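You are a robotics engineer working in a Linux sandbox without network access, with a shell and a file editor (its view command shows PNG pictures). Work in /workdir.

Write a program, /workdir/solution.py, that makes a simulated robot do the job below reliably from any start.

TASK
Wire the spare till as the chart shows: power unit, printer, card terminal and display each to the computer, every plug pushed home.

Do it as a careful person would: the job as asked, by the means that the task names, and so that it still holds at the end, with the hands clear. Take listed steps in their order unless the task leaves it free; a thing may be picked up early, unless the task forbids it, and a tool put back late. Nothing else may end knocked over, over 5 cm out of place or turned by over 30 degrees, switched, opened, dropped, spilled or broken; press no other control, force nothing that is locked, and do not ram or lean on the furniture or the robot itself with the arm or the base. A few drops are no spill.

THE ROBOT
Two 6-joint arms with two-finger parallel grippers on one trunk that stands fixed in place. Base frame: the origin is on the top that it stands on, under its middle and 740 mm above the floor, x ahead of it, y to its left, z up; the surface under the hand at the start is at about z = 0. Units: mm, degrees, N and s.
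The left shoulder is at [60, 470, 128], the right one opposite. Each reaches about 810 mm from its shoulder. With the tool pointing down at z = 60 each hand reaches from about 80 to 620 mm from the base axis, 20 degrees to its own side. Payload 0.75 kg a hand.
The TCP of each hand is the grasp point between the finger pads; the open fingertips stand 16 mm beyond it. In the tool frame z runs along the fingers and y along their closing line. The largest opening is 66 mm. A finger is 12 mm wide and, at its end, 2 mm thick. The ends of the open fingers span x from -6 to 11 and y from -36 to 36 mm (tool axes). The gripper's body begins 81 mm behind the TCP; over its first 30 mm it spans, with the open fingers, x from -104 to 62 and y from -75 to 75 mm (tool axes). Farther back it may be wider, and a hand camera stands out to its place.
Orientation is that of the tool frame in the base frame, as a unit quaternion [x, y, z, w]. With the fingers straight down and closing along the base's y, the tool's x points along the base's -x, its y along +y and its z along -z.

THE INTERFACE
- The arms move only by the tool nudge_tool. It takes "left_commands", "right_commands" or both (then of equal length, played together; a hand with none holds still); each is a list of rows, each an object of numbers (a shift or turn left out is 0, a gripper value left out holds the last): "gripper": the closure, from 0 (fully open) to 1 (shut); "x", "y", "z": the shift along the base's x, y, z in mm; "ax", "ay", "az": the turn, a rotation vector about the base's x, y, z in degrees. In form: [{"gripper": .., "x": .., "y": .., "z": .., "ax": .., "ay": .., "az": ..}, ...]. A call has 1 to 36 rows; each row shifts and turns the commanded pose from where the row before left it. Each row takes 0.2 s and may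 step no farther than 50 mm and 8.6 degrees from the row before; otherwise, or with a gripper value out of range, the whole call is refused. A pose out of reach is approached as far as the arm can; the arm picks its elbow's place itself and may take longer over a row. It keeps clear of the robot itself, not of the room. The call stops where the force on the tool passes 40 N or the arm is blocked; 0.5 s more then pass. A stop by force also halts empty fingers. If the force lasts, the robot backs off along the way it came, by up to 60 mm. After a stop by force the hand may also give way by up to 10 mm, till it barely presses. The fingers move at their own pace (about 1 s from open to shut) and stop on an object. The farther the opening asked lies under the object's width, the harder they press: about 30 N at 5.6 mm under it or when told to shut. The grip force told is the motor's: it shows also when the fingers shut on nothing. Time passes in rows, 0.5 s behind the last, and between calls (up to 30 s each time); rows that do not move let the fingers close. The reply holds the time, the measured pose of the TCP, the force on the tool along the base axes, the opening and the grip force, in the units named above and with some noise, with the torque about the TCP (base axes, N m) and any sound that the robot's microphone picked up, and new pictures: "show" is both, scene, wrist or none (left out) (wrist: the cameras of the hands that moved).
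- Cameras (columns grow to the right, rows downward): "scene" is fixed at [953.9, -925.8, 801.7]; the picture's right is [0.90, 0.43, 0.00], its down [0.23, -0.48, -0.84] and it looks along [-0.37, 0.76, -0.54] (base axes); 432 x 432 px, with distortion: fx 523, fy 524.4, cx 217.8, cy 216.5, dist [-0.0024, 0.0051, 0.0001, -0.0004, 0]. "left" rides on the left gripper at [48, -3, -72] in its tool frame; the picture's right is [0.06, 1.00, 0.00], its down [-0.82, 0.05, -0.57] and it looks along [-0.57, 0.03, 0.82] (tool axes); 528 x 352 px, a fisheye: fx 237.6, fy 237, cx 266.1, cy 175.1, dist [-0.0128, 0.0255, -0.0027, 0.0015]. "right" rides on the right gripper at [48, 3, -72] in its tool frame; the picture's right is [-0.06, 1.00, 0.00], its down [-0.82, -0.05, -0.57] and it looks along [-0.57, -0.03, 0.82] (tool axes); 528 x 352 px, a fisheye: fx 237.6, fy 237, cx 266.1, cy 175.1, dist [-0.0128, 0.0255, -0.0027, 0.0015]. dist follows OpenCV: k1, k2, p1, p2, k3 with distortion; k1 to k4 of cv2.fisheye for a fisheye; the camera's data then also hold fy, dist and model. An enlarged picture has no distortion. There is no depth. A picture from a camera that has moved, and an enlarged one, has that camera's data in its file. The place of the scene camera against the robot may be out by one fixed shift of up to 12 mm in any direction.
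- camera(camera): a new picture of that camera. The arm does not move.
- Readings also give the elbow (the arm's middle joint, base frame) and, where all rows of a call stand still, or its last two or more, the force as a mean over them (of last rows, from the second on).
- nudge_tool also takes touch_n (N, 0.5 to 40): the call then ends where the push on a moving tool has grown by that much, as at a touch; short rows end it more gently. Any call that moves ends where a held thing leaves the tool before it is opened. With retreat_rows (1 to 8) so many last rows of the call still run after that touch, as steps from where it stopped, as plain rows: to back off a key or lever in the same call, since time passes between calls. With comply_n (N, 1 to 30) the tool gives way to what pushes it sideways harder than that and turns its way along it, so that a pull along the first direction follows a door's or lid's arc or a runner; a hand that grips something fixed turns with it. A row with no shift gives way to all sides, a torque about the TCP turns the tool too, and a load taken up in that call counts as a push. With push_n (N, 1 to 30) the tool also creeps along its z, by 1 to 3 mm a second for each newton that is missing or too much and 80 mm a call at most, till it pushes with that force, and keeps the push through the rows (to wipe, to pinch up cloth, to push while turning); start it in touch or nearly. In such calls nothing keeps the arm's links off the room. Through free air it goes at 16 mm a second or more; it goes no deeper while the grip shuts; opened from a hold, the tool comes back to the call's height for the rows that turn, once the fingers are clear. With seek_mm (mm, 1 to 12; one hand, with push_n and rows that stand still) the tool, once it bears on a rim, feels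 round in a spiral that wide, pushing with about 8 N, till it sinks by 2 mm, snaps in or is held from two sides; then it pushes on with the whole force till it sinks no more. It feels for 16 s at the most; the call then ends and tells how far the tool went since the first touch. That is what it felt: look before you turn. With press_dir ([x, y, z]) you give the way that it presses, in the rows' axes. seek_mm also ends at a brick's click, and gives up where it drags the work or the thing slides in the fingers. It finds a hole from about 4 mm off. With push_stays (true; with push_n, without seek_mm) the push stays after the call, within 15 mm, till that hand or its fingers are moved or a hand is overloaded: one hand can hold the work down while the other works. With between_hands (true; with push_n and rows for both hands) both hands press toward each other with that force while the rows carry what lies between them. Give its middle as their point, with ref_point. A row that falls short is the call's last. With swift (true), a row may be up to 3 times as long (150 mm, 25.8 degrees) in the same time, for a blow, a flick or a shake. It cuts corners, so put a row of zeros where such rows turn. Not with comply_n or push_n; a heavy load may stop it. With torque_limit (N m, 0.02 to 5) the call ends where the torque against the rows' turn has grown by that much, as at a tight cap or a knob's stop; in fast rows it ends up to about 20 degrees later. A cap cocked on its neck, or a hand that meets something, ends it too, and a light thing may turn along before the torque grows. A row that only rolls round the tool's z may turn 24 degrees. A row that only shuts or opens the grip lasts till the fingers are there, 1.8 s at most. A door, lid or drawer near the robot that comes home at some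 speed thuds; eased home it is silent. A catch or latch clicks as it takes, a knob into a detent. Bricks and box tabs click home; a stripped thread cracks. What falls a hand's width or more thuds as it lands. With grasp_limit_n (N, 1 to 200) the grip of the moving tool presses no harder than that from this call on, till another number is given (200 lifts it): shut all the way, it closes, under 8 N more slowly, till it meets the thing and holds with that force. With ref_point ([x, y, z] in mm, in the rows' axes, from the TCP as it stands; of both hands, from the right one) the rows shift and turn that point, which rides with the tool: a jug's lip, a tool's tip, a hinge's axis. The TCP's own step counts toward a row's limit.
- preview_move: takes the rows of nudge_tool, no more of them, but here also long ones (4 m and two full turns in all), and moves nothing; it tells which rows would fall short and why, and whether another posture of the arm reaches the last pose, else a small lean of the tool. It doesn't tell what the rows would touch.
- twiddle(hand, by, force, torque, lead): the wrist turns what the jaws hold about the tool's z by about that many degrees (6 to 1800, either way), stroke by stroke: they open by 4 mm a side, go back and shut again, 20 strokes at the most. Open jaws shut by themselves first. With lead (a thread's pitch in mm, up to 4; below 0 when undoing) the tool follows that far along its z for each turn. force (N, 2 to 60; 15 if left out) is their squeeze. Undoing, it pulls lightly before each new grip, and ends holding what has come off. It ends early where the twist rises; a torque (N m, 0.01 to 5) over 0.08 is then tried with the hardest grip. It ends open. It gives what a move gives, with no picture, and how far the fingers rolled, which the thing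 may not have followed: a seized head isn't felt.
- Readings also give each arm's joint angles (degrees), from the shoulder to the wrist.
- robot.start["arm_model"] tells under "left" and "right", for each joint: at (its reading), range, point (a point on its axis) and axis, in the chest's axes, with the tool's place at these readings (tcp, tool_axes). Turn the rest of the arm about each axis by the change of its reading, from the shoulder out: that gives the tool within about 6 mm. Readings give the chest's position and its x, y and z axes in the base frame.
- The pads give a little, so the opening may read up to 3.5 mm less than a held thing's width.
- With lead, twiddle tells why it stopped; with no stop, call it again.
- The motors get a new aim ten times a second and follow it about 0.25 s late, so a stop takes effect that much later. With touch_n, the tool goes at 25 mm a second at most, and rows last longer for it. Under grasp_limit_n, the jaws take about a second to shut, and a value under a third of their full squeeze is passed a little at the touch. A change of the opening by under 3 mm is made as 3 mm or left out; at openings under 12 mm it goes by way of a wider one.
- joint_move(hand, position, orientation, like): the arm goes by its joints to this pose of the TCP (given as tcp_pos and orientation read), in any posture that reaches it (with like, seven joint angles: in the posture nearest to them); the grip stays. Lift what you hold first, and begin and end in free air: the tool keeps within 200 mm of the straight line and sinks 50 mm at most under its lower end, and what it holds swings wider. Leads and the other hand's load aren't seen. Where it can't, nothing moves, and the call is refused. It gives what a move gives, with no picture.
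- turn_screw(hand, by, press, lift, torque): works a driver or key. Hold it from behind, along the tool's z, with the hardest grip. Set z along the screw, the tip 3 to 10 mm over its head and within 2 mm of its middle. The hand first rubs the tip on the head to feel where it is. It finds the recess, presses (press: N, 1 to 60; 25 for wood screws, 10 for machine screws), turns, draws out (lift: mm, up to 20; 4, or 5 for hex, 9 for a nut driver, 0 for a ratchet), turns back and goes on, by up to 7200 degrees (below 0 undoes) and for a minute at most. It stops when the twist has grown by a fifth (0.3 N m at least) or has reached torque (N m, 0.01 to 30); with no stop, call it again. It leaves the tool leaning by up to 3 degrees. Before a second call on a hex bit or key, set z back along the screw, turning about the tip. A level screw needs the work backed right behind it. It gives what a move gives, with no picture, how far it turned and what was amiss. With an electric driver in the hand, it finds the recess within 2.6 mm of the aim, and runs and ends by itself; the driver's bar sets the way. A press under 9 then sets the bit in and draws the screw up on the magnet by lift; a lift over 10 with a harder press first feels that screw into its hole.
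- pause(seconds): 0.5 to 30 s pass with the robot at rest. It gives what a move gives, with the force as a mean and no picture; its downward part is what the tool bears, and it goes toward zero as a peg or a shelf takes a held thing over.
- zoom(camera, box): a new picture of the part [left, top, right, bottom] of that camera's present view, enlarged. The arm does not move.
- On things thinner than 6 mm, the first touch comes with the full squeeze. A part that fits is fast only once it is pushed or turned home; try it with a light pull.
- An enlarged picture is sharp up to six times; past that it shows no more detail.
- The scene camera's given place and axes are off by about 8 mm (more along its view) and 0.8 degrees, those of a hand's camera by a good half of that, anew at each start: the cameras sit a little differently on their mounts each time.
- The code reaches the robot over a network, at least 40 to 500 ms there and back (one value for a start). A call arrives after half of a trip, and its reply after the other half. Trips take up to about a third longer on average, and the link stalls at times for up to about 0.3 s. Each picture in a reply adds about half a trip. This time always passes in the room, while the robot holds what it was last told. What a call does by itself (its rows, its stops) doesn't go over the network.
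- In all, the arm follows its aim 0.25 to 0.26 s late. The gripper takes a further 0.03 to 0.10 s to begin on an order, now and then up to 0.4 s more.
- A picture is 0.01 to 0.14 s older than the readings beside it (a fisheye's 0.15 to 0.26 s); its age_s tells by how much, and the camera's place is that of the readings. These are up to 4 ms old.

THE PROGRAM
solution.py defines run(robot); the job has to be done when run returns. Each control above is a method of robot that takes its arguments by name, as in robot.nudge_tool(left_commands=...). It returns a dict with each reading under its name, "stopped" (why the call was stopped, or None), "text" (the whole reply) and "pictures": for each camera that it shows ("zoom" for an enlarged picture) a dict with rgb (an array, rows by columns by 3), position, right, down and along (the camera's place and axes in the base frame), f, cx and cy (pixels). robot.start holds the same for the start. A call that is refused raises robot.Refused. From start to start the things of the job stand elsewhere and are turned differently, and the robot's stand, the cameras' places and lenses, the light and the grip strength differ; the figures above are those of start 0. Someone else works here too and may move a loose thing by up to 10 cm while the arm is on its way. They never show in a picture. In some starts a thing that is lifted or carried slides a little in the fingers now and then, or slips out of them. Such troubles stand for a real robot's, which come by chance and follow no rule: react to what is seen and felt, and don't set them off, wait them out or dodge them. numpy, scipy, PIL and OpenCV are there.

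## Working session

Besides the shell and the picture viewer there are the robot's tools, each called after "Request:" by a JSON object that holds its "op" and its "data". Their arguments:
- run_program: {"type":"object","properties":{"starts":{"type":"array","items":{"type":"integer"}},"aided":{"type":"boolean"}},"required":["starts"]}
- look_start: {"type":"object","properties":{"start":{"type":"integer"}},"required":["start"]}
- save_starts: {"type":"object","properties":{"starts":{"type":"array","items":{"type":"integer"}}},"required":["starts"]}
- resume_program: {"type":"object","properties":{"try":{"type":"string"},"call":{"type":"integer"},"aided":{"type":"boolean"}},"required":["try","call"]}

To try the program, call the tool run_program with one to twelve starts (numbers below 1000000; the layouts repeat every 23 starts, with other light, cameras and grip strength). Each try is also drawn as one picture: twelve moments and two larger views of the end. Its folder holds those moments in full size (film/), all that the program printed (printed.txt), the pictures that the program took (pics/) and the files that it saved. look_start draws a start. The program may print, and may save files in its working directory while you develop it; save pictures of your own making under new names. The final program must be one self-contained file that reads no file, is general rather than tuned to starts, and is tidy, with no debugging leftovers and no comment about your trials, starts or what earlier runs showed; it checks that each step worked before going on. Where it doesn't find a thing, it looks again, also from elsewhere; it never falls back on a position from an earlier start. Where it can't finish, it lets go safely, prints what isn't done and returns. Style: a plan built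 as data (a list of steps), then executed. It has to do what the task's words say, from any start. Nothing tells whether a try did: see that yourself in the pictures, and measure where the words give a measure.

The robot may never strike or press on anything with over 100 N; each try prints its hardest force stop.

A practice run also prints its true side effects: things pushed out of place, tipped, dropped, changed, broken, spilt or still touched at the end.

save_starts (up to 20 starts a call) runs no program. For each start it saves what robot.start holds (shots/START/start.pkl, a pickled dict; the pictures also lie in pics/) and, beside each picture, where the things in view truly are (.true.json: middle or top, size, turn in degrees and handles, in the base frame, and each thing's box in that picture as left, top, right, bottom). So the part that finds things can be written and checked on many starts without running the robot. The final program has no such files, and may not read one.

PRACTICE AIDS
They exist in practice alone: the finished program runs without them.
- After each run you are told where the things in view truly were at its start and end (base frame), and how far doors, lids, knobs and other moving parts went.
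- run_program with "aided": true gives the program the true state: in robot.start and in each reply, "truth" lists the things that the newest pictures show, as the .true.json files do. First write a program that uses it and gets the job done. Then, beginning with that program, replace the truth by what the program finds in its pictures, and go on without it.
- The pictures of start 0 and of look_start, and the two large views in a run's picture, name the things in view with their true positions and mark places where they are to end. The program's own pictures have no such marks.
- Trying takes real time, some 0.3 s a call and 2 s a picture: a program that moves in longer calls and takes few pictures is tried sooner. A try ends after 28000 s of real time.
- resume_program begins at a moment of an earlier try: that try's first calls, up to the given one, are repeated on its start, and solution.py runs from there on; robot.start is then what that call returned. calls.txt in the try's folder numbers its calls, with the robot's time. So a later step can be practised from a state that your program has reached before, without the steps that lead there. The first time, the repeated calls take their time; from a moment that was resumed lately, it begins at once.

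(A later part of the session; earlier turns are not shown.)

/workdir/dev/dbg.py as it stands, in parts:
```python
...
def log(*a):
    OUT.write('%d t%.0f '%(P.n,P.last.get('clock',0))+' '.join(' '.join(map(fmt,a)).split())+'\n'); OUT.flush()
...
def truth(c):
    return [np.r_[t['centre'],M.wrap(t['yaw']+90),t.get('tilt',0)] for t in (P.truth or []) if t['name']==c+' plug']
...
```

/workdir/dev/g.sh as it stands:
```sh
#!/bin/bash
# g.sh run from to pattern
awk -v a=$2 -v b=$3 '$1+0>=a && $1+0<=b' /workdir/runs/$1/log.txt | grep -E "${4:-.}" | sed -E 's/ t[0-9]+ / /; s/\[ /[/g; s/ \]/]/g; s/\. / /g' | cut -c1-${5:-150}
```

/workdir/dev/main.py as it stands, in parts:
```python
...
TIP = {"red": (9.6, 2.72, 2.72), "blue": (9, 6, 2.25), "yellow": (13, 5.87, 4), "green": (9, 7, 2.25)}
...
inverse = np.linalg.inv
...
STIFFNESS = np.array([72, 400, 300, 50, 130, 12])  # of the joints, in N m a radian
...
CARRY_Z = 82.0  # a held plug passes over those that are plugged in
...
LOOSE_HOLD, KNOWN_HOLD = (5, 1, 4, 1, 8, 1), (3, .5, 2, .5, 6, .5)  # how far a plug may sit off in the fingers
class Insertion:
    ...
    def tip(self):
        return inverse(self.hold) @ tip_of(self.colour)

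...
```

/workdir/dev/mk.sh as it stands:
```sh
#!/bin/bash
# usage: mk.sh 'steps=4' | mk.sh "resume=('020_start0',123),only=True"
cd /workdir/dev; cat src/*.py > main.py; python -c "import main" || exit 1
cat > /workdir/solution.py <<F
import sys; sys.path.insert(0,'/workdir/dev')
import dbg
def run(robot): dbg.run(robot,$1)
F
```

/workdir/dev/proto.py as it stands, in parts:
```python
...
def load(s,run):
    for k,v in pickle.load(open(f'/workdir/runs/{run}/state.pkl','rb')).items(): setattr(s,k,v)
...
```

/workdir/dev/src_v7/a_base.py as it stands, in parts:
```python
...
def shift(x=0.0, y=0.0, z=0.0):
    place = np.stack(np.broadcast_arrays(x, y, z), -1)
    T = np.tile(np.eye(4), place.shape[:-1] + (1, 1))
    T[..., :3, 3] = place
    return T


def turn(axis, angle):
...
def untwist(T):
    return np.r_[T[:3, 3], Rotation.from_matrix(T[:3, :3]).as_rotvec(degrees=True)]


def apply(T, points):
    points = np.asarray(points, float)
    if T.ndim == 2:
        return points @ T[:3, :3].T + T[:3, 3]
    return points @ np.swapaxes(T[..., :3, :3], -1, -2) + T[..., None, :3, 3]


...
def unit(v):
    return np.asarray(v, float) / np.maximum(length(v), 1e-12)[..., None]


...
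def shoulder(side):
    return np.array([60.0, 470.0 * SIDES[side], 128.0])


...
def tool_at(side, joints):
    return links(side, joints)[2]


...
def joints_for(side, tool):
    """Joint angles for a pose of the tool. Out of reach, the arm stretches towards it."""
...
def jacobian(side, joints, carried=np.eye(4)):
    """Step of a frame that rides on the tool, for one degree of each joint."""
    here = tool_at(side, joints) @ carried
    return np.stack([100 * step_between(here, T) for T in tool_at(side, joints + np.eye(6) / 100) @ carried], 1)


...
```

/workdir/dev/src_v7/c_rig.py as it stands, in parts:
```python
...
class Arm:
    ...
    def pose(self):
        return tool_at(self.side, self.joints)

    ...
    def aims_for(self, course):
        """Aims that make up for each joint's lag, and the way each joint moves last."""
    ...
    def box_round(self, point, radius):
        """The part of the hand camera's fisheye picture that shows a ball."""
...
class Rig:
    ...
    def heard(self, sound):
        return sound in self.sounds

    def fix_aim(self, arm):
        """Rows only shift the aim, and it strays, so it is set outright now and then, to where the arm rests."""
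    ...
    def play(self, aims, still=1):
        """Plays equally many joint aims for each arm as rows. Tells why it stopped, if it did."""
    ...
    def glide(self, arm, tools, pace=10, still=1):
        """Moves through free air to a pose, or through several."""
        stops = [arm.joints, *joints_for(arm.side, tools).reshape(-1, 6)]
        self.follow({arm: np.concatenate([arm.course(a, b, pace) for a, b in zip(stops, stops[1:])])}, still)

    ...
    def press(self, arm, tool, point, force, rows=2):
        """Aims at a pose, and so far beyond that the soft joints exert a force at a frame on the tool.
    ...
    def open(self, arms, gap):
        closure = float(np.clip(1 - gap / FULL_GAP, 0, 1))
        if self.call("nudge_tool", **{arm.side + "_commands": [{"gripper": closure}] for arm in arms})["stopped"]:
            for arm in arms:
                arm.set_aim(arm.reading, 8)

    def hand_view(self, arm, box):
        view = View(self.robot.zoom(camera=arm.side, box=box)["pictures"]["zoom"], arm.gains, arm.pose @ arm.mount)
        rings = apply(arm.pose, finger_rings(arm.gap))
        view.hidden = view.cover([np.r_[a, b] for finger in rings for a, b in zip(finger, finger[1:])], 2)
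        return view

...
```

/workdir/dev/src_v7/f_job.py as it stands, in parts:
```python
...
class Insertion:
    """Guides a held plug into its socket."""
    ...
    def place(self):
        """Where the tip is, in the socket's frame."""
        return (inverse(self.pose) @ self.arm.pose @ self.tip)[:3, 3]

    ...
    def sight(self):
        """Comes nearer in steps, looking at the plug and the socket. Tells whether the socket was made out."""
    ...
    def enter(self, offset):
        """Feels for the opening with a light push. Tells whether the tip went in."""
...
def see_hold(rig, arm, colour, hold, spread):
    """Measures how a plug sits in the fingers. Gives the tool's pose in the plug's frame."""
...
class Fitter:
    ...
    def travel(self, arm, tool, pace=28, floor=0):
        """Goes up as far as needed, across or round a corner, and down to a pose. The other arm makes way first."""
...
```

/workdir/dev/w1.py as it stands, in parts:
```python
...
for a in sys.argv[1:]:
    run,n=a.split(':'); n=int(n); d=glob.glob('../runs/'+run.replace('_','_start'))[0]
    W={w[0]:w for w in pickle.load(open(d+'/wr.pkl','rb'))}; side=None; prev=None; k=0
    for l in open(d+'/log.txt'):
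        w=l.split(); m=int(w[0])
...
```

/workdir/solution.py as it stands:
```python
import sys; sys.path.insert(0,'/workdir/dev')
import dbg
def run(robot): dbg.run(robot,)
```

```bash
cd /workdir/dev; ./g.sh 049_start225 677 990 'PLUG|enter|push|withdraw|!' 130 | grep -v '^$' | head -90
```

```text
677 PLUG right (yellow computer)
700 enter 0 [2.6 0.7 -0.5]
701 enter 3 [3.9 0.4 -0.5]
702 push 9 [9.3 0.4 -0.3 -0.8 -0.9 -0.9] [5.2 -3 4.8] steady
703 push 16 [11.6 0.8 -0.5 -0.9 -1 -0.2] [6.4 -10.6 -3.6] steady
704 push 20 [12.1 0.9 -0.5 -0.6 -1.2 0.3] [17.7 -1.3 -6.7] steady
705 ! stopped in row 4 (right hand): the force on the tool passed its limit at 40 N (the readings are from after the stop); the co
711 withdraw True [-27.9 25.2 -0.2]
727 enter 0 [1 0.7 0.2]
728 enter 3 [0.8 0.9 0.3]
729 enter 6 [5.6 -0.1 -0.9]
730 push 9 [8 -0.1 -0.7 -1 -1.3 -0.8] [12.5 2.3 1.9] steady
731 push 16 [10.8 0.1 -0.3 -0.8 -1.5 -0.5] [10.6 -6.7 -2.] steady
732 push 20 [11.2 0.2 -0.2 -0.8 -1.6 -0.4] [20.2 -2.9 4.4] steady
733 ! stopped in row 3 (right hand): the force on the tool passed its limit at 40 N (the readings are from after the stop); the co
739 withdraw False [10.4 -0.9 -0.1]
740 push 8.00 [10.4 -0.5 -0.1 0.5 -1.8 0.8] [3.7 -6.9 0.2]
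741 push 12.00 [10.5 -0.3 -0.1 0.2 -1.7 0.7] [11.9 -2.6 -0.3]
742 push 16.00 [11.1 -0.2 0 0 -1.6 -0.1] [15.8 -1.4 0.]
743 ! snap
743 push 20.00 [11.8 0.1 0.2 -0.4 -2.1 -0.6] [24.5 4.1 1.6] snap
805 PLUG left (green display)
820 enter 0 [1 -0.2 0.8]
821 enter 3 [1.4 -0.2 0.7]
822 enter 6 [2 -0.4 0.6]
823 enter 9 [3.1 -0.5 0.7]
824 push 8.00 [3.2 -0.4 0.8 0.2 -2.1 -0.1] [11.8 -0.7 2.]
825 push 12.00 [3.2 -0.5 0.8 0 -2.4 -0.1] [-2.9 9.4 0.]
826 push 16.00 [5.5 -0.4 0.7 0.1 -2.5 0.2] [16.3 -0.3 1.5]
827 ! snap
827 push 16.00 [9 -0.3 0.8 -0.1 -2.9 -0.4] [10 1.4 -0.9] snap
858 PLUG left (green computer)
881 enter 0 [-0 -0.4 -0.5]
882 enter 3 [0.6 -0.6 -0.6]
883 enter 6 [0.6 -0.7 -0.6]
884 enter 9 [3.9 -0.4 -0.4]
885 push 9 [3.9 -0.2 -0.3 0.6 -2.7 0.5] [2 9.4 4.6] steady
886 push 16 [4.8 -0.6 -0.3 1 -2.4 0.6] [22.5 -5.4 4.4] steady
887 push 20 [5.8 -1.1 -0 0.8 -2.5 -0.4] [18.3 4.6 4.1] steady
888 ! stopped in row 5 (left hand): the force on the tool passed its limit at 40 N (the readings are from after the stop); the com
894 withdraw True [-48.7 -37.4 1.8]
909 enter 0 [0.6 -0.9 1.4]
910 enter 3 [1.1 -1.2 1.6]
911 enter 6 [1.7 -0.8 1.4]
912 enter 9 [2.8 -1.1 1.6]
913 push 9 [2.9 -1 1.6 0.5 -2.2 0.6] [-6.1 19.6 1.4] steady
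914 push 16 [3.3 -1.4 1.4 0.8 -2.1 -0.4] [21 -2 3.2] steady
915 ! stopped in row 5 (left hand): the force on the tool passed its limit at 40 N (the readings are from after the stop); the com
919 withdraw True [-15.2 -8.3 0.8]
935 enter 0 [-0.2 -0.9 1.2]
936 enter 3 [-0.1 -1.3 1.5]
937 enter 6 [0 -1.2 1.6]
938 enter 9 [2.5 -0.7 1.6]
939 push 8.00 [2.6 -0.7 2.1 0.3 -2.5 0.2] [-6.4 21 7.2]
940 push 12.00 [4.1 -0.9 2.4 0.2 -3.6 -0.7] [-1.4 18.4 -1.9]
941 push 12.00 [4.1 -1.1 2.4 -0 -4.1 -0.5] [3.3 15.2 -1.6]
942 ! stopped in row 2 (left hand): the force on the tool passed its limit at 40 N (the readings are from after the stop); the com
943 push 16.00 [5.1 -1 2.5 0 -4.3 -2.] [-16 19.7 4.2]
944 push 14.00 [5.1 -1.4 3.2 0.1 -4.5 -1.3] [-1.5 22 9.]
945 push 18.00 [6.3 -1.4 3.9 -0 -6 -1.6] [2.4 22.5 -3.]
946 ! snap
946 push 18.00 [7.2 -1.6 3.9 -0.1 -7 -1.7] [6.3 17.4 -1.3] snap
```

```bash
cd /workdir/dev; cat > w3.py <<'E'
from d import *
import re
# raw force in (radial, tangential, z) per call of an insertion
for a in sys.argv[1:]:
    run,n=a.split(':'); n,e=map(int,n.split('-')); d=glob.glob('../runs/'+run.replace('_','_start')+'*')[0]
    W={w[0]:w for w in pickle.load(open(d+'/wr.pkl','rb'))}; prev=None
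    L={}
    for l in open(d+'/log.txt'):
        w=l.split(); m=int(w[0])
        if n<=m<=e and w[2] in('near','enter','push','!','X'): L[m]=L.get(m,'')+' '+(' '.join(w[2:7]).replace('[','') if w[2]!='!' else '!'+('snap' if 'snap' in l else 'F' if 'force' in l else ' '.join(w[3:12])))
    for m in range(n,e+1):
        if m not in W: continue
        side=[s for s in W[m][3] if W[m][3][s][3]][0]
        r,aim,wr=W[m][3][side][:3]; J=jacobian(side,r); tau=np.degrees(J[:3].T)/1000@wr[:3]+J[3:].T@wr[3:]
        p=tool_at(side,r)[:3,3]; u=unit((p-shoulder(side))*[1,1,0]); t=np.cross([0,0,1],u); t*=np.sign(t[0])
        if prev is not None and m in L: print(m,L[m][:42].ljust(30),'| el %.1f'%r[2],'dq',' '.join('%.2f'%x for x in (r-prev)[:3]),'| lag',' '.join('%.2f'%x for x in (r-aim)[:3]),'| tau',' '.join('%.1f'%x for x in tau[:3]),'| F %.0f %.0f %.0f'%(wr[:3]@u,wr[:3]@t,wr[2]))
        prev=r
E
python w3.py 049_225:697-745 049_225:878-890; grep -h "blocked\|block" ../runs/04[5-9]*/log.txt | cut -c1-330 | head -3;  grep -h "passed its limit" ../runs/049*225/log.txt | cut -c1-400 | head -1
```

```text
698  near -6. -0.1 0.3]            | el 29.0 dq 0.08 -1.08 2.09 | lag -0.15 2.86 -0.92 | tau -0.0 -0.8 -2.7 | F 16 0 -1
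699  near -2.9 0.1 0.2]            | el 32.2 dq 0.22 -1.64 3.22 | lag -0.17 2.35 0.15 | tau -0.3 -0.8 -3.0 | F 17 0 -1
700  enter 0  2.6 0.7              | el 35.9 dq 0.56 -1.81 3.66 | lag 0.00 2.09 0.72 | tau -0.3 -1.2 -3.5 | F 18 0 -0
701  enter 3  3.9 0.4              | el 37.1 dq 0.03 -0.64 1.25 | lag -1.12 1.77 1.21 | tau -1.2 -0.1 -3.3 | F 20 2 -2
702  push 9  9.3 0.4               | el 40.9 dq 0.23 -1.96 3.77 | lag -3.44 1.46 1.39 | tau -4.1 1.4 -2.6 | F 18 7 -5
703  push 16 11.6 0.8 -0.5         | el 42.2 dq 0.11 -0.67 1.31 | lag -6.00 -0.50 1.70 | tau -7.3 -2.7 -3.7 | F 13 12 3
704  push 20 12.1 0.9 -0.5         | el 41.6 dq 0.04 0.30 -0.57 | lag -6.84 0.10 0.24 | tau -8.7 -5.4 -7.5 | F 28 15 6
705  !F                            | el 41.9 dq -0.03 -0.15 0.25 | lag -6.91 2.04 -0.87 | tau 0.5 -2.2 -2.1 | F 6 -1 3
724  near -5.5 0.1 0.7]            | el 31.1 dq 0.26 -2.42 4.52 | lag -0.15 2.04 0.80 | tau 0.3 0.1 -1.4 | F 10 -1 -2
725  near -2.9 -1.2 0.3]           | el 31.8 dq 0.44 -0.31 0.68 | lag 0.08 2.72 -0.55 | tau 0.5 -0.1 -2.1 | F 14 -1 -2
726  near  0.2 -0.1 0.1]           | el 33.5 dq -0.01 -0.84 1.70 | lag 0.17 2.53 -0.14 | tau 0.7 -0.6 -2.9 | F 17 -1 -1
727  enter 0 1. 0.7 0.2]           | el 36.1 dq 0.00 -1.35 2.60 | lag -0.39 2.40 0.14 | tau -0.4 -1.5 -3.6 | F 18 1 0
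728  enter 3 0.8 0.9 0.3]          | el 37.9 dq 0.05 -0.96 1.81 | lag -1.49 1.75 1.21 | tau -1.8 -0.4 -2.9 | F 16 3 -2
729  enter 6  5.6 -0.1             | el 38.5 dq 0.32 -0.16 0.57 | lag -2.32 0.19 1.25 | tau -2.6 -4.8 -5.2 | F 17 4 6
730  push 9  8. -0.1               | el 41.5 dq 0.11 -1.59 3.01 | lag -3.70 1.64 1.16 | tau -4.1 -0.7 -5.1 | F 27 7 -2
731  push 16 10.8 0.1 -0.3         | el 42.0 dq 0.17 -0.28 0.50 | lag -6.21 1.03 0.29 | tau -6.6 -2.6 -4.8 | F 19 11 1
732  push 20 11.2 0.2 -0.2         | el 42.1 dq 0.00 -0.05 0.08 | lag -6.96 2.10 -0.51 | tau -9.6 0.8 -4.3 | F 28 16 -5
733  !F                            | el 42.5 dq 0.01 -0.22 0.39 | lag -6.96 2.12 -1.09 | tau 0.4 0.9 0.5 | F 0 -1 -2
740  push 8.00 10.4 -0.5 -0.1      | el 38.2 dq -0.02 -0.20 0.39 | lag -3.07 3.35 -2.02 | tau -3.6 -0.7 -2.8 | F 14 6 -1
741  push 12.00 10.5 -0.3 -0.1     | el 38.9 dq -0.04 -0.39 0.75 | lag -4.41 3.00 -1.84 | tau -5.7 -1.6 -4.7 | F 23 10 -0
742  push 16.00 11.1 -0.2 0.       | el 40.0 dq 0.00 -0.58 1.08 | lag -5.48 2.50 -1.15 | tau -7.0 -1.7 -5.3 | F 26 12 -1
743  !snap push 20.00 11.8 0.1 0.2 | el 40.8 dq -0.19 -0.38 0.73 | lag -6.66 1.75 0.05 | tau -8.9 -1.3 -6.6 | F 36 15 -2
879  near -5.4 0.1 0.5]            | el 37.9 dq -0.11 -0.78 1.42 | lag 0.02 2.04 0.40 | tau -0.7 -1.4 -3.8 | F 19 -1 0
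880  near -2.2 0.4 0.1]            | el 39.4 dq -0.24 -0.72 1.48 | lag 0.01 2.07 0.35 | tau -0.6 -1.2 -3.6 | F 18 -1 -0
881  enter 0 -0. -0.4 -0.5]        | el 41.1 dq -0.18 -0.83 1.70 | lag 0.22 2.45 -0.33 | tau 0.3 0.1 -2.4 | F 14 1 -2
882  enter 3  0.6 -0.6             | el 42.2 dq 0.01 -0.54 1.06 | lag 1.37 2.15 0.11 | tau 1.7 1.1 -1.6 | F 12 3 -4
883  enter 6  0.6 -0.7             | el 42.6 dq 0.02 -0.20 0.39 | lag 2.54 2.20 -0.12 | tau 3.3 -0.0 -4.7 | F 27 5 -4
884  enter 9  3.9 -0.4             | el 43.3 dq -0.09 -0.39 0.72 | lag 3.60 2.05 -0.01 | tau 4.4 -1.0 -4.8 | F 24 8 -2
885  push 9  3.9 -0.2              | el 43.2 dq -0.01 0.04 -0.09 | lag 3.60 2.26 -0.51 | tau 4.1 1.5 -1.5 | F 13 7 -5
886  push 16  4.8 -0.6             | el 45.0 dq -0.04 -0.94 1.80 | lag 6.21 1.79 0.04 | tau 7.3 -0.5 -7.0 | F 38 12 -4
887  push 20  5.8 -1.1             | el 45.0 dq -0.04 -0.04 0.03 | lag 6.81 1.98 -0.77 | tau 9.2 0.3 -4.6 | F 27 16 -4
888  !F                            | el 44.7 dq -0.03 0.12 -0.31 | lag 6.82 2.32 -1.99 | tau -0.0 -4.2 -4.6 | F 14 -0 6
789 t1137 ! stopped in row 5 (right hand): the arm was blocked; the commanded pose is now the measured one
1191 t1597 ! stopped in row 2 (left hand): the arm was blocked (hand on something outside); the commanded pose is now the measured one
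705 t1100 ! stopped in row 4 (right hand): the force on the tool passed its limit at 40 N (the readings are from after the stop); the commanded pose is now the measured one
```

```bash
cd /workdir/dev; cat > x5.py <<'E'
import dbg
arm,socket,hold=dbg.ARGS; rig=F.rig; bench=F.bench
I=Insertion(bench,arm,socket,hold); F.travel(arm, shift(z=15) @ I.tool(-24), 16, CARRY_Z)
def aim_for(tool,force):
    joints=joints_for(arm.side,tool); levers=np.degrees(jacobian(arm.side,joints,I.tip)[:3].T)/1000
    return arm.aims_for(joints[None])[0][0]+np.degrees(levers@force/STIFFNESS)
def strokes(*S):
    aims=[arm.aim]
    for tool,force,rows in S: aims+=list(np.linspace(aims[-1],aim_for(tool,force),rows+1)[1:])
    st=rig.play({arm:np.array(aims[1:])},0)
    if st: rig.fix_aim(arm)
    return st
def tr(tag):
    rig.hand_view(arm,arm.box_round(apply(I.pose,[-8,0,10]),36)); log('X',tag,untwist(inverse(I.pose)@arm.pose@I.tip),min(truth(I.colour),key=lambda t:abs(t[1]-I.pose[1,3])))
H=TIP[I.colour][0]
for p,off in enumerate(((0,0),(0,0),(0,1),(0,-1),(0,0),(0,0))):
    rig.sounds=''; I.sight()
    u=-unit((I.pose[:3,3]-shoulder(arm.side))*[1,1,0]); t=np.cross([0,0,1],u); t*=np.sign(t@I.pose[:3,X])
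    for depth in (-8,-5,-3,-11,-8,-5,-3,-11,-7,-4):
        rig.glide(arm,I.tool(depth,*off),5)
        if I.place[0]>-6.5 and abs(I.place[2]-off[1])<0.6: break
    log('X near',I.place,off)
    strokes((I.tool(I.place[0]+0.3,*off),5*t,3),(I.tool(4.5,*off),7*t,10)); log('X entered',I.place)
    if I.place[0]>2.2:
        _,y,z=I.place; z=np.clip(z,-.8,.5)
        st=strokes((I.tool(max(H-4,5),y,z),11*t,3),(I.tool(H+0.5,y,z),14.5*t+10*u,8)); log('X pushed',I.place)
        if not st and not rig.heard('snap'):
            st=strokes((I.tool(H+1,y,z),22*t+12*u,1)); log('X jolt',I.place)
        rig.fix_aim(arm); tr('end')
    for k,f in enumerate((4,8,14,19,24)):
        if I.place[0]<1: break
        rig.press(arm,I.tool(min(I.place[0],H)-4),I.tip,-f*I.pose[:3,X],4)
    log('X out',f,I.place)
    if I.place[0]>3: break
    rig.glide(arm,I.tool(-20),4); rig.fix_aim(arm); I.hold=see_hold(rig,arm,I.colour,I.hold,LOOSE_HOLD)
E
grep -n "CK" ../runs/049_start222/log.txt | tail -8; grep -n "CK" ../runs/049_start225/log.txt | tail -4;  ./mk.sh "resume=('049_start222',866),only=True,exp='x5.py'"
```

```text
631:1182 t1579 CK plug_in
669:1223 t1618 CK step
671:1235 t1628 CK step
673:1235 t1628 CK step
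675:1235 t1628 CK step
677:1235 t1628 CK step
679:1235 t1628 CK step
683:1258 t1671 CK step
474:961 t1425 CK step
476:961 t1425 CK step
478:961 t1425 CK step
482:981 t1467 CK step
```

Request:
{"op": "resume_program", "data": {"try": "049_start222", "call": 866, "aided": true}}

```text
start 222: the program ran to its end; ended at 1356 s after 95 calls; force stops 0; side effects: spare green lead b is still touched; picture: runs/050_start222/film.png
truly, at the start (base frame, mm): red lead middle [488.0, 125.0, 3.0]; red plug middle [523.0, -2.0, 6.0], turned -175.0 degrees; red plug middle [476.0, -6.0, 6.0], turned -175.0 degrees; blue lead middle [617.0, 143.0, 3.0]; blue plug middle [636.0, 13.0, 6.0], turned 178.0 degrees; blue plug middle [588.0, 15.0, 6.0], turned 178.0 degrees; yellow lead middle [455.0, -346.0, 3.0]; yellow plug middle [503.0, -233.0, 6.0], turned -30.0 degrees; yellow plug middle [461.0, -209.0, 6.0], turned -30.0 degrees; green lead middle [553.0, -212.0, 3.0]; green plug middle [519.0, -85.0, 6.0], turned 23.0 degrees; green plug middle [475.0, -104.0, 6.0], turned 23.0 degrees; wiring chart middle [168.0, -184.0, 210.0], turned 89.0 degrees
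truly, at the end (base frame, mm): red lead middle [557.0, -295.0, 17.0]; red plug middle [440.0, -410.0, 36.0], turned 90.0 degrees; red plug middle [441.0, -178.0, 35.0], turned 90.0 degrees; blue lead middle [564.0, -212.0, 16.0]; blue plug middle [441.0, -295.0, 36.0], turned 90.0 degrees; blue plug middle [441.0, -126.0, 36.0], turned 90.0 degrees; yellow lead middle [563.0, 13.0, 16.0]; yellow plug middle [439.0, 80.0, 36.0], turned 90.0 degrees; yellow plug middle [439.0, -74.0, 36.0], turned 90.0 degrees; green lead middle [572.0, 97.0, 18.0]; green plug middle [441.0, 199.0, 36.0], turned 89.0 degrees; green plug middle [468.0, -23.0, 28.0], turned 92.0 degrees; wiring chart middle [116.0, 12.0, 210.0], turned 90.0 degrees
```

```bash
cd /workdir/dev; python w3.py 050_222:866-1000; grep "X end" ../runs/050*/log.txt
```

```text
880  X near -4.4 -0.3 -0.          | el 49.2 dq 0.44 -0.88 1.78 | lag 0.12 2.16 0.07 | tau 0.3 -0.6 -3.3 | F 16 -1 -1
881  X entered -0.2 -3.5 1.9] X out 4 -0.2 -3. | el 52.4 dq 0.48 -1.82 3.21 | lag -3.36 2.08 -0.01 | tau -4.4 -0.1 -4.6 | F 23 7 -3
895  X near -5.7 -0.1 0.3]         | el 47.0 dq 0.29 -0.36 0.71 | lag -0.12 2.50 -0.21 | tau 0.1 -1.0 -3.4 | F 16 -0 -0
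896  X entered  0.2 -3.9 X out 4  0.2 | el 50.7 dq 0.65 -2.06 3.72 | lag -3.42 2.25 -0.00 | tau -3.9 -0.3 -4.9 | F 25 6 -3
910  X near -4.3 -1.1 1.3]         | el 38.3 dq 0.42 -0.37 1.02 | lag 0.07 2.68 -0.54 | tau 0.5 -1.3 -3.7 | F 19 -1 -0
911  X entered -0.7 -3.5 1.4] X out 4 -0.7 -3. | el 42.5 dq 0.23 -2.17 4.18 | lag -3.63 2.79 -0.79 | tau -4.8 0.5 -4.7 | F 29 8 -4
925  X near -5.1 -0.6 -1.3]        | el 35.5 dq 0.30 -0.54 1.22 | lag -0.12 2.55 -0.07 | tau 0.6 -0.7 -3.1 | F 18 -1 -1
926  X entered -0.5 -3.3 0.2] X out 4 -0.5 -3. | el 40.5 dq 0.57 -2.73 5.02 | lag -3.47 2.33 0.04 | tau -4.1 -0.7 -5.1 | F 28 7 -3
940  X near -6. 1.1 0.             | el 29.2 dq -0.01 -0.05 -0.40 | lag -0.29 2.98 -1.02 | tau 0.7 -0.9 -2.9 | F 17 -1 -0
941  X entered -0.5 -3.7 0.2] X out 4 -0.5 -3. | el 35.7 dq 0.63 -3.33 6.46 | lag -3.52 2.46 -0.04 | tau -4.8 -0.3 -4.6 | F 28 8 -3
956  X near -2.9 0. -0.1]          | el 31.7 dq 0.01 -0.55 1.25 | lag -0.03 2.16 0.60 | tau 0.3 -1.1 -3.2 | F 18 -0 -0
957  X entered  1.6 -0.7           | el 35.4 dq 0.29 -2.01 3.68 | lag -3.62 2.51 -0.37 | tau -4.0 -0.9 -3.8 | F 22 7 -1
958  X out 8 -18.7 12.2            | el 31.1 dq -1.94 2.17 -4.30 | lag -0.21 0.90 -0.10 | tau -0.5 1.8 2.9 | F -13 1 -2
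```

```bash
cd /workdir/dev; sed -n '1,/^H=TIP/p' x5.py > xh.py; cat xh.py > x6.py; cat >> x6.py <<'E'
W=[('roll+',turn(X,5)),('roll-',turn(X,-5)),('pitch+',turn(Y,4)),('z+',shift(z=2.5)),('z-',shift(z=-2.5)),('yaw+',turn(Z,4)),('yaw-',turn(Z,-4))]
for p in range(7):
    rig.sounds=''; I.sight()
    ok=I.enter((0,0)); tr('entered')
    for name,T in (W[p:]+W[:p]):
        if I.place[0]>3: break
        strokes((I.tool(5)@I.tip@T@inverse(I.tip),9*I.pose[:3,X],4)); log('X',name,untwist(inverse(I.pose)@arm.pose@I.tip))
    tr('end')
    for k,f in enumerate((0,2,4,8,14,19,24)):
        if I.place[0]<1: break
        rig.press(arm,I.tool(min(I.place[0],H)-5),I.tip,-f*I.pose[:3,X],4)
    log('X out',f,I.place)
    if I.place[0]>3: break
    rig.glide(arm,I.tool(-20),4); rig.fix_aim(arm); I.hold=see_hold(rig,arm,I.colour,I.hold,LOOSE_HOLD)
E
./mk.sh "resume=('049_start222',866),only=True,exp='x6.py'"; grep -n "def fit_socket" -B32 -A32 src/b_vision.py; grep -n "^SAG" src/*
```

```text
310-    for _ in range(5):
311-        v, u = np.nonzero(mask)
312-        places = view.at_height(np.stack([u, v], 1), half[2])
313-        thickness = cv2.distanceTransform(mask, cv2.DIST_L2, 5)[v, u] / view.scale_at(places) * within(places)
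314-        if thickness.max(initial=0) < 4.4:
315-            break
316-        middle = places[thickness.argmax()]
317-        scores = sample(soft, view.project(middle + offsets[:, None, None] + apply(turn(Z, yaws), probes)), 0.4) @ weights
318-        i, j = np.unravel_index(scores.argmax(), scores.shape)
319-        doubt = 500 / length(middle - view.pose[:3, 3])
320-        pose, _, share = fit_plug(view, colour, flat(*middle + offsets[i], yaws[j]), (8, 8, doubt, doubt, doubt, 15))
321-        score = sample(soft, view.project(apply(pose, probes)), 0.4) @ weights
322-        if share > 0.3 and score > 0.5:
323-            plugs.append((share + score, flat(*view.at_height(view.project(pose[:3, 3]), LYING_Z), yaw_of(pose))))
324-        mask &= 1 - view.cover([apply(pose, CORNERS * half), middle + 4 * CORNERS])
325-    return [pose for _, pose in sorted(plugs, key=lambda plug: -plug[0])]
326-
327-
328-def find_crossings(view, lower, upper):
329-    """Where a cord of one colour runs over one of another, which shows as a gap in the lower."""
330-    contours = cv2.findContours(view.coloured(lower), cv2.RETR_EXTERNAL, cv2.CHAIN_APPROX_NONE)[0]
331-    pieces = [contour[:, 0] for contour in contours if cv2.contourArea(contour) > 60]
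332-    cover, places = cv2.dilate(view.coloured(upper), np.ones((5, 5))), []
333-    for a, b in combinations([piece for piece in pieces if on_bench(view.at_height(piece[0], CORD_Z))], 2):
334-        distances, nearest = cKDTree(a).query(b)
335-        gap = np.linspace(a[nearest[distances.argmin()]], b[distances.argmin()], 12)
336-        ends = view.at_height(gap[[0, -1]], CORD_Z)
337-        if length(ends[1] - ends[0]) < 75 and sample(cover, gap[3:-3], 0).mean() > 0.4:
338-            places.append(ends.mean(0))
339-    return np.reshape(places, (-1, 3))
340-
341-
342:def fit_socket(view, colour, pose, search, spread):
343-    """Fits a socket's bright rim and its label. Gives the pose and the share of them that was found."""
344-    scale = view.scale_at(pose[:3, 3])
345-    light = np.log(view.img.min(2) + 25)
346-    tint = closing(colourness(view.img, colour), int(3.4 * scale) | 1)
347-    ground = cv2.morphologyEx(cv2.blur(light, (3, 3)), cv2.MORPH_OPEN, np.ones((int(2.2 * scale) | 1,) * 2))
348-    ridges = np.clip(cv2.GaussianBlur(light - ground, (0, 0), 0.45 * scale) / 0.3, 0, 1) * (tint < 0.2)
349-    ridges = np.where(view.hidden, 0.3, ridges).astype(np.float32)
350-    marked = np.where(view.hidden, 0.5, tint > 0.2).astype(np.float32)
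351-    rim, (label, _, outward) = rim_outline(colour), LABEL_OUTLINE
352-    steps = np.arange(-search, search + 0.1, 0.6) * scale
353-    moves = np.stack(np.meshgrid(steps, steps), -1).reshape(-1, 1, 2)
354-    eye, guesses = view.pose[:3, 3], []
355-    for nearer in (-search / 2, 0, search / 2):
356-        T = shift(*nearer * unit(eye - pose[:3, 3])) @ pose
357-        score = sum(weight * sample(image, view.project(apply(T, points)) + moves, 0.3).mean(1)
358-                    for weight, image, points in ((1, ridges, rim[0]), (1, marked, label - 1.5 * outward),
359-                                                  (-1, marked, label + 1.5 * outward)))
360-        place = eye + view.rays(view.project(T[:3, 3]) + moves[score.argmax(), 0]) * length(T[:3, 3] - eye)
361-        guesses.append((score.max(), shift(*place - pose[:3, 3]) @ pose))
362-    count = rim.shape[1]
363-
364-    def find(uv, normal, reach):
365-        found, strength = map(np.concatenate, zip(snap(light, uv[:count], normal[:count], reach, 0.45 * scale, True),
366-                                                  snap(tint, uv[count:], normal[count:], 1.5 * reach, 0.3 * scale)))
367-        return found, strength > 0.08
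368-
369-    return fit_outline(view, pose, lambda eye: np.concatenate([rim, LABEL_OUTLINE], 1), find,
370-                       scale * np.array([1.6, 1, 0.5]), spread, max(guesses, key=lambda guess: guess[0])[1])[:2]
371-
372-
373-def finger_outline(gap):
374-    y = gap / 2
src/e_grips.py:6:SAG = 2.5  # how far a plug's tip dips as the arm gives under the push
```

Request:
{"op": "resume_program", "data": {"try": "049_start222", "call": 866, "aided": true}}

```text
start 222: the program ran to its end; ended at 1466 s after 208 calls; force stops 0; side effects: spare green lead b is still touched; picture: runs/051_start222/film.png
truly, at the start (base frame, mm): red lead middle [488.0, 125.0, 3.0]; red plug middle [523.0, -2.0, 6.0], turned -175.0 degrees; red plug middle [476.0, -6.0, 6.0], turned -175.0 degrees; blue lead middle [617.0, 143.0, 3.0]; blue plug middle [636.0, 13.0, 6.0], turned 178.0 degrees; blue plug middle [588.0, 15.0, 6.0], turned 178.0 degrees; yellow lead middle [455.0, -346.0, 3.0]; yellow plug middle [503.0, -233.0, 6.0], turned -30.0 degrees; yellow plug middle [461.0, -209.0, 6.0], turned -30.0 degrees; green lead middle [553.0, -212.0, 3.0]; green plug middle [519.0, -85.0, 6.0], turned 23.0 degrees; green plug middle [475.0, -104.0, 6.0], turned 23.0 degrees; wiring chart middle [168.0, -184.0, 210.0], turned 89.0 degrees
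truly, at the end (base frame, mm): red lead middle [557.0, -295.0, 17.0]; red plug middle [440.0, -410.0, 36.0], turned 90.0 degrees; red plug middle [441.0, -178.0, 35.0], turned 90.0 degrees; blue lead middle [564.0, -212.0, 16.0]; blue plug middle [441.0, -295.0, 36.0], turned 90.0 degrees; blue plug middle [441.0, -126.0, 36.0], turned 90.0 degrees; yellow lead middle [563.0, 13.0, 16.0]; yellow plug middle [439.0, 80.0, 36.0], turned 89.0 degrees; yellow plug middle [439.0, -74.0, 36.0], turned 91.0 degrees; green lead middle [572.0, 97.0, 16.0]; green plug middle [441.0, 199.0, 36.0], turned 88.0 degrees; green plug middle [467.0, -22.0, 30.0], turned 91.0 degrees; wiring chart middle [116.0, 12.0, 210.0], turned 90.0 degrees
```

```bash
cd /workdir/dev; grep -E " X |enter 9|!" ../runs/051*/log.txt | cut -d' ' -f1,3- | cut -c1-100
```

```text
892 X entered [ 3.1 -0.4 -0.1 -0.6 -1.1 -0.4] [ 447. -22. 36. -180. 90.]
893 X end [ 3.1 -0.4 -0.1 -0.6 -1.1 -0.4] [ 447. -22. 36. -180. 90.]
895 X out 4 [-7.9 6.7 -0.3]
914 enter 9 [0.1 1.4 1. ]
915 X entered [ 0.1 1.4 1. -0.5 -1.1 0.2] [ 449. -23. 36. -180. 90.]
916 X roll- [ 1. 0.7 3.8 -4.5 -0.8 1.9]
917 X pitch+ [ 1.1 1.6 4.4 -0.5 2.1 0.8]
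918 X z+ [ 2. 1.1 4.5 -0.3 -1.3 -0. ]
919 X z- [ 2. 0.7 3.7 -0.4 -1.3 -0. ]
920 X yaw+ [ 1.8 0.6 3.2 -0.6 -1.6 2.9]
921 X yaw- [ 0.9 0.9 3.2 -0.1 -1.7 -1.8]
922 X roll+ [ 3. 0.5 3.1 4.3 -2.1 -0.5]
923 X end [ 3. 0.5 3.1 4.3 -2.1 -0.5] [446. -23. 37. 179. 87.]
927 X out 14 [-30.8 23.3 -0.8]
945 enter 9 [-0. 1.2 0.5]
946 X entered [-0. 1.2 0.5 -0.5 -0.9 0.4] [ 449. -23. 37. -180. 89.]
947 X pitch+ [-0.7 2.2 2.8 -0.4 2.5 -0.1]
948 X z+ [-0.4 2.4 4.9 -0.3 -0.9 -0.3]
949 X z- [ 1.9 0.3 3.5 -0.7 -1.4 -0. ]
950 X yaw+ [ 2.2 0.3 3.1 -0.9 -1.6 1.6]
951 X yaw- [ 1.1 0.6 3.4 -0.2 -1.4 -1.8]
952 X roll+ [ 1.8 0.4 2.9 3.9 -1.6 -1.4]
953 X roll- [ 1.8 0.3 5.1 -5. -0.8 1.5]
954 X end [ 1.8 0.3 5.1 -5. -0.8 1.5] [ 448. -21. 40. -179. 81.]
955 X out 2 [-0.9 -1.2 0.2]
981 enter 9 [2.8 0.5 3.5]
982 X entered [ 2.8 0.5 3.5 -0.7 -1.2 -0.6] [ 446. -22. 39. -180. 84.]
983 X z+ [ 3.1 0.7 4.1 -0.5 -1.4 -0.8]
984 X end [ 3.1 0.7 4.1 -0.5 -1.4 -0.8] [ 446. -22. 39. -180. 83.]
986 X out 4 [-10.3 6.1 0.4]
1005 enter 9 [2.7 0.2 1. ]
1006 X entered [ 2.7 0.2 1. -0.5 1.2 -0.6] [ 446. -22. 38. -180. 85.]
1007 X z- [ 3. 0.2 0.9 -0.5 1.1 -0.5]
1008 X end [ 3. 0.2 0.9 -0.5 1.1 -0.5] [ 446. -22. 38. -180. 85.]
1013 X out 19 [-47.1 35.8 2.1]
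1032 enter 9 [3.4 0.4 0. ]
1033 X entered [ 3.4 0.4 0. -0.7 0.4 -0.7] [ 446. -22. 37. -180. 89.]
1034 X end [ 3.4 0.4 0. -0.7 0.4 -0.7] [ 446. -22. 37. -180. 89.]
1038 X out 14 [-29.7 24.2 -2.9]
1061 enter 9 [2.5 0.4 0.2]
1062 X entered [ 2.5 0.4 0.2 -0.9 -1.4 -1.5] [446. -23. 35. 179. 93.]
1063 X yaw- [ 3. 0.7 1.6 -0.7 -1.7 -2.9]
1064 X roll+ [ 3. 1.1 1.9 3.9 -2.2 -2.9]
1065 X roll- [ 2.5 0.3 1.3 -5.2 -1.1 0.6]
1066 X pitch+ [ 3. 1.1 3.7 -1. 1.9 -1.4]
1067 X z+ [ 3. 1. 4.1 -0.4 -1.3 -0.6]
1068 X end [ 3. 1. 4.1 -0.4 -1.3 -0.6] [446. -23. 38. 179. 86.]
1071 X out 8 [-17.5 12.2 2. ]
```

```bash
cd /workdir/dev; cat xh.py > x7.py; cat >> x7.py <<'E'
def aim_for(tool,force):
    joints=joints_for(arm.side,tool); levers=np.degrees(jacobian(arm.side,joints,I.tip)[:3].T)/1000
    return arm.aims_for(joints[None])[0][0]+np.degrees(levers@force/STIFFNESS)*[1,1,0.3,1,1,1]
for p in range(6):
    rig.sounds=''; I.sight()
    ok=I.enter((0,0))
    if I.place[0]>1:
        _,y,z=I.place; z=np.clip(z,-.8,.5)
        st=strokes((I.tool(H-1,y,z),16*I.pose[:3,X],8)); log('X pushed',I.place)
        if not st and not rig.heard('snap'):
            st=strokes((I.tool(H+1,y,z),17*I.pose[:3,X],2),(I.tool(H+1.5,y,z),28*I.pose[:3,X],1)); log('X jolt',I.place)
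        rig.fix_aim(arm); tr('end')
    for k,f in enumerate((4,8,14,19,24)):
        if I.place[0]<1: break
        rig.press(arm,I.tool(min(I.place[0],H)-4-k),I.tip,-f*I.pose[:3,X],4)
    log('X out',f,I.place)
    if I.place[0]>3: break
    rig.glide(arm,I.tool(-20),4); rig.fix_aim(arm); I.hold=see_hold(rig,arm,I.colour,I.hold,LOOSE_HOLD)
E
./mk.sh "resume=('049_start222',866),only=True,exp='x7.py'"; sed -i "s/in('near','enter'/in('enter'/" w3.py
```

```text
(no output)
```

Request:
{"op": "resume_program", "data": {"try": "049_start222", "call": 866, "aided": true}}

```text
start 222: the program ran to its end; ended at 1378 s after 125 calls; force stops 0; side effects: spare green lead b is still touched; picture: runs/052_start222/film.png
truly, at the start (base frame, mm): red lead middle [488.0, 125.0, 3.0]; red plug middle [523.0, -2.0, 6.0], turned -175.0 degrees; red plug middle [476.0, -6.0, 6.0], turned -175.0 degrees; blue lead middle [617.0, 143.0, 3.0]; blue plug middle [636.0, 13.0, 6.0], turned 178.0 degrees; blue plug middle [588.0, 15.0, 6.0], turned 178.0 degrees; yellow lead middle [455.0, -346.0, 3.0]; yellow plug middle [503.0, -233.0, 6.0], turned -30.0 degrees; yellow plug middle [461.0, -209.0, 6.0], turned -30.0 degrees; green lead middle [553.0, -212.0, 3.0]; green plug middle [519.0, -85.0, 6.0], turned 23.0 degrees; green plug middle [475.0, -104.0, 6.0], turned 23.0 degrees; wiring chart middle [168.0, -184.0, 210.0], turned 89.0 degrees
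truly, at the end (base frame, mm): red lead middle [557.0, -295.0, 17.0]; red plug middle [440.0, -410.0, 36.0], turned 90.0 degrees; red plug middle [441.0, -178.0, 35.0], turned 90.0 degrees; blue lead middle [564.0, -212.0, 16.0]; blue plug middle [441.0, -295.0, 36.0], turned 90.0 degrees; blue plug middle [441.0, -126.0, 36.0], turned 90.0 degrees; yellow lead middle [563.0, 13.0, 16.0]; yellow plug middle [439.0, 80.0, 36.0], turned 90.0 degrees; yellow plug middle [439.0, -74.0, 36.0], turned 91.0 degrees; green lead middle [572.0, 96.0, 17.0]; green plug middle [441.0, 199.0, 36.0], turned 89.0 degrees; green plug middle [466.0, -21.0, 33.0], turned 91.0 degrees; wiring chart middle [116.0, 12.0, 210.0], turned 90.0 degrees
```

```bash
cd /workdir/dev; python w3.py 052_222:866-1200 | grep -v "enter [036]"; grep "X end" ../runs/052*/log.txt
```

```text
885  enter 9 3.3 0. 0.6]           | el 52.9 dq 0.07 -0.15 0.29 | lag -3.36 1.17 0.27 | tau -4.4 -2.4 -5.4 | F 21 8 2
886  X pushed 3.8 0.5 1.2]         | el 53.4 dq -0.02 -0.32 0.50 | lag -5.98 1.71 0.49 | tau -7.9 1.2 -3.8 | F 23 13 -5
887  !stopped in row 4 (right hand): the arm w | el 53.5 dq -0.10 -0.08 0.10 | lag -10.54 1.92 -0.33 | tau 0.1 0.2 0.2 | F 0 -0 0
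888  X jolt 3.8 0.5 1.5]           | el 53.5 dq 0.00 0.00 0.00 | lag 0.00 0.00 0.00 | tau 0.5 1.2 1.0 | F -2 -1 -2
892  X out 14 -27.2 22.            | el 50.3 dq -3.36 0.98 -1.67 | lag 0.05 0.64 0.60 | tau 0.2 0.3 0.9 | F -3 -0 0
910  enter 9 0.3 1. 0.7] X out 4 0.3 1. | el 54.4 dq 0.01 -0.14 0.27 | lag -3.67 2.19 -0.15 | tau -5.5 0.0 -6.2 | F 33 10 -4
933  enter 9 -0.7 1.4 1.1] X out 4 -0.7 1.4 | el 54.1 dq -0.03 -0.22 0.39 | lag -3.93 2.21 -0.33 | tau -5.5 0.4 -4.8 | F 26 9 -4
951  enter 9 -0.8 1.9 3. X out 4 -0.8 1.9 | el 55.3 dq -0.03 -0.28 0.49 | lag -4.00 1.87 -0.03 | tau -4.9 -0.3 -4.9 | F 24 8 -2
970  enter 9 -0. 1.1 0.5] X out 4 -0. 1.1 | el 52.5 dq -0.02 -0.22 0.39 | lag -3.90 2.00 0.33 | tau -4.7 0.5 -5.5 | F 30 8 -5
988  enter 9 -1. 2.6 2.9] X out 4 -1. 2.6 | el 55.5 dq 0.02 -0.32 0.60 | lag -3.99 1.89 -0.14 | tau -4.7 0.2 -3.4 | F 18 8 -2
890 t1292 X end [ 3.8 0.5 1.5 -0.9 -1.2 -0.4] [446. -23. 37. 179. 87.]
```

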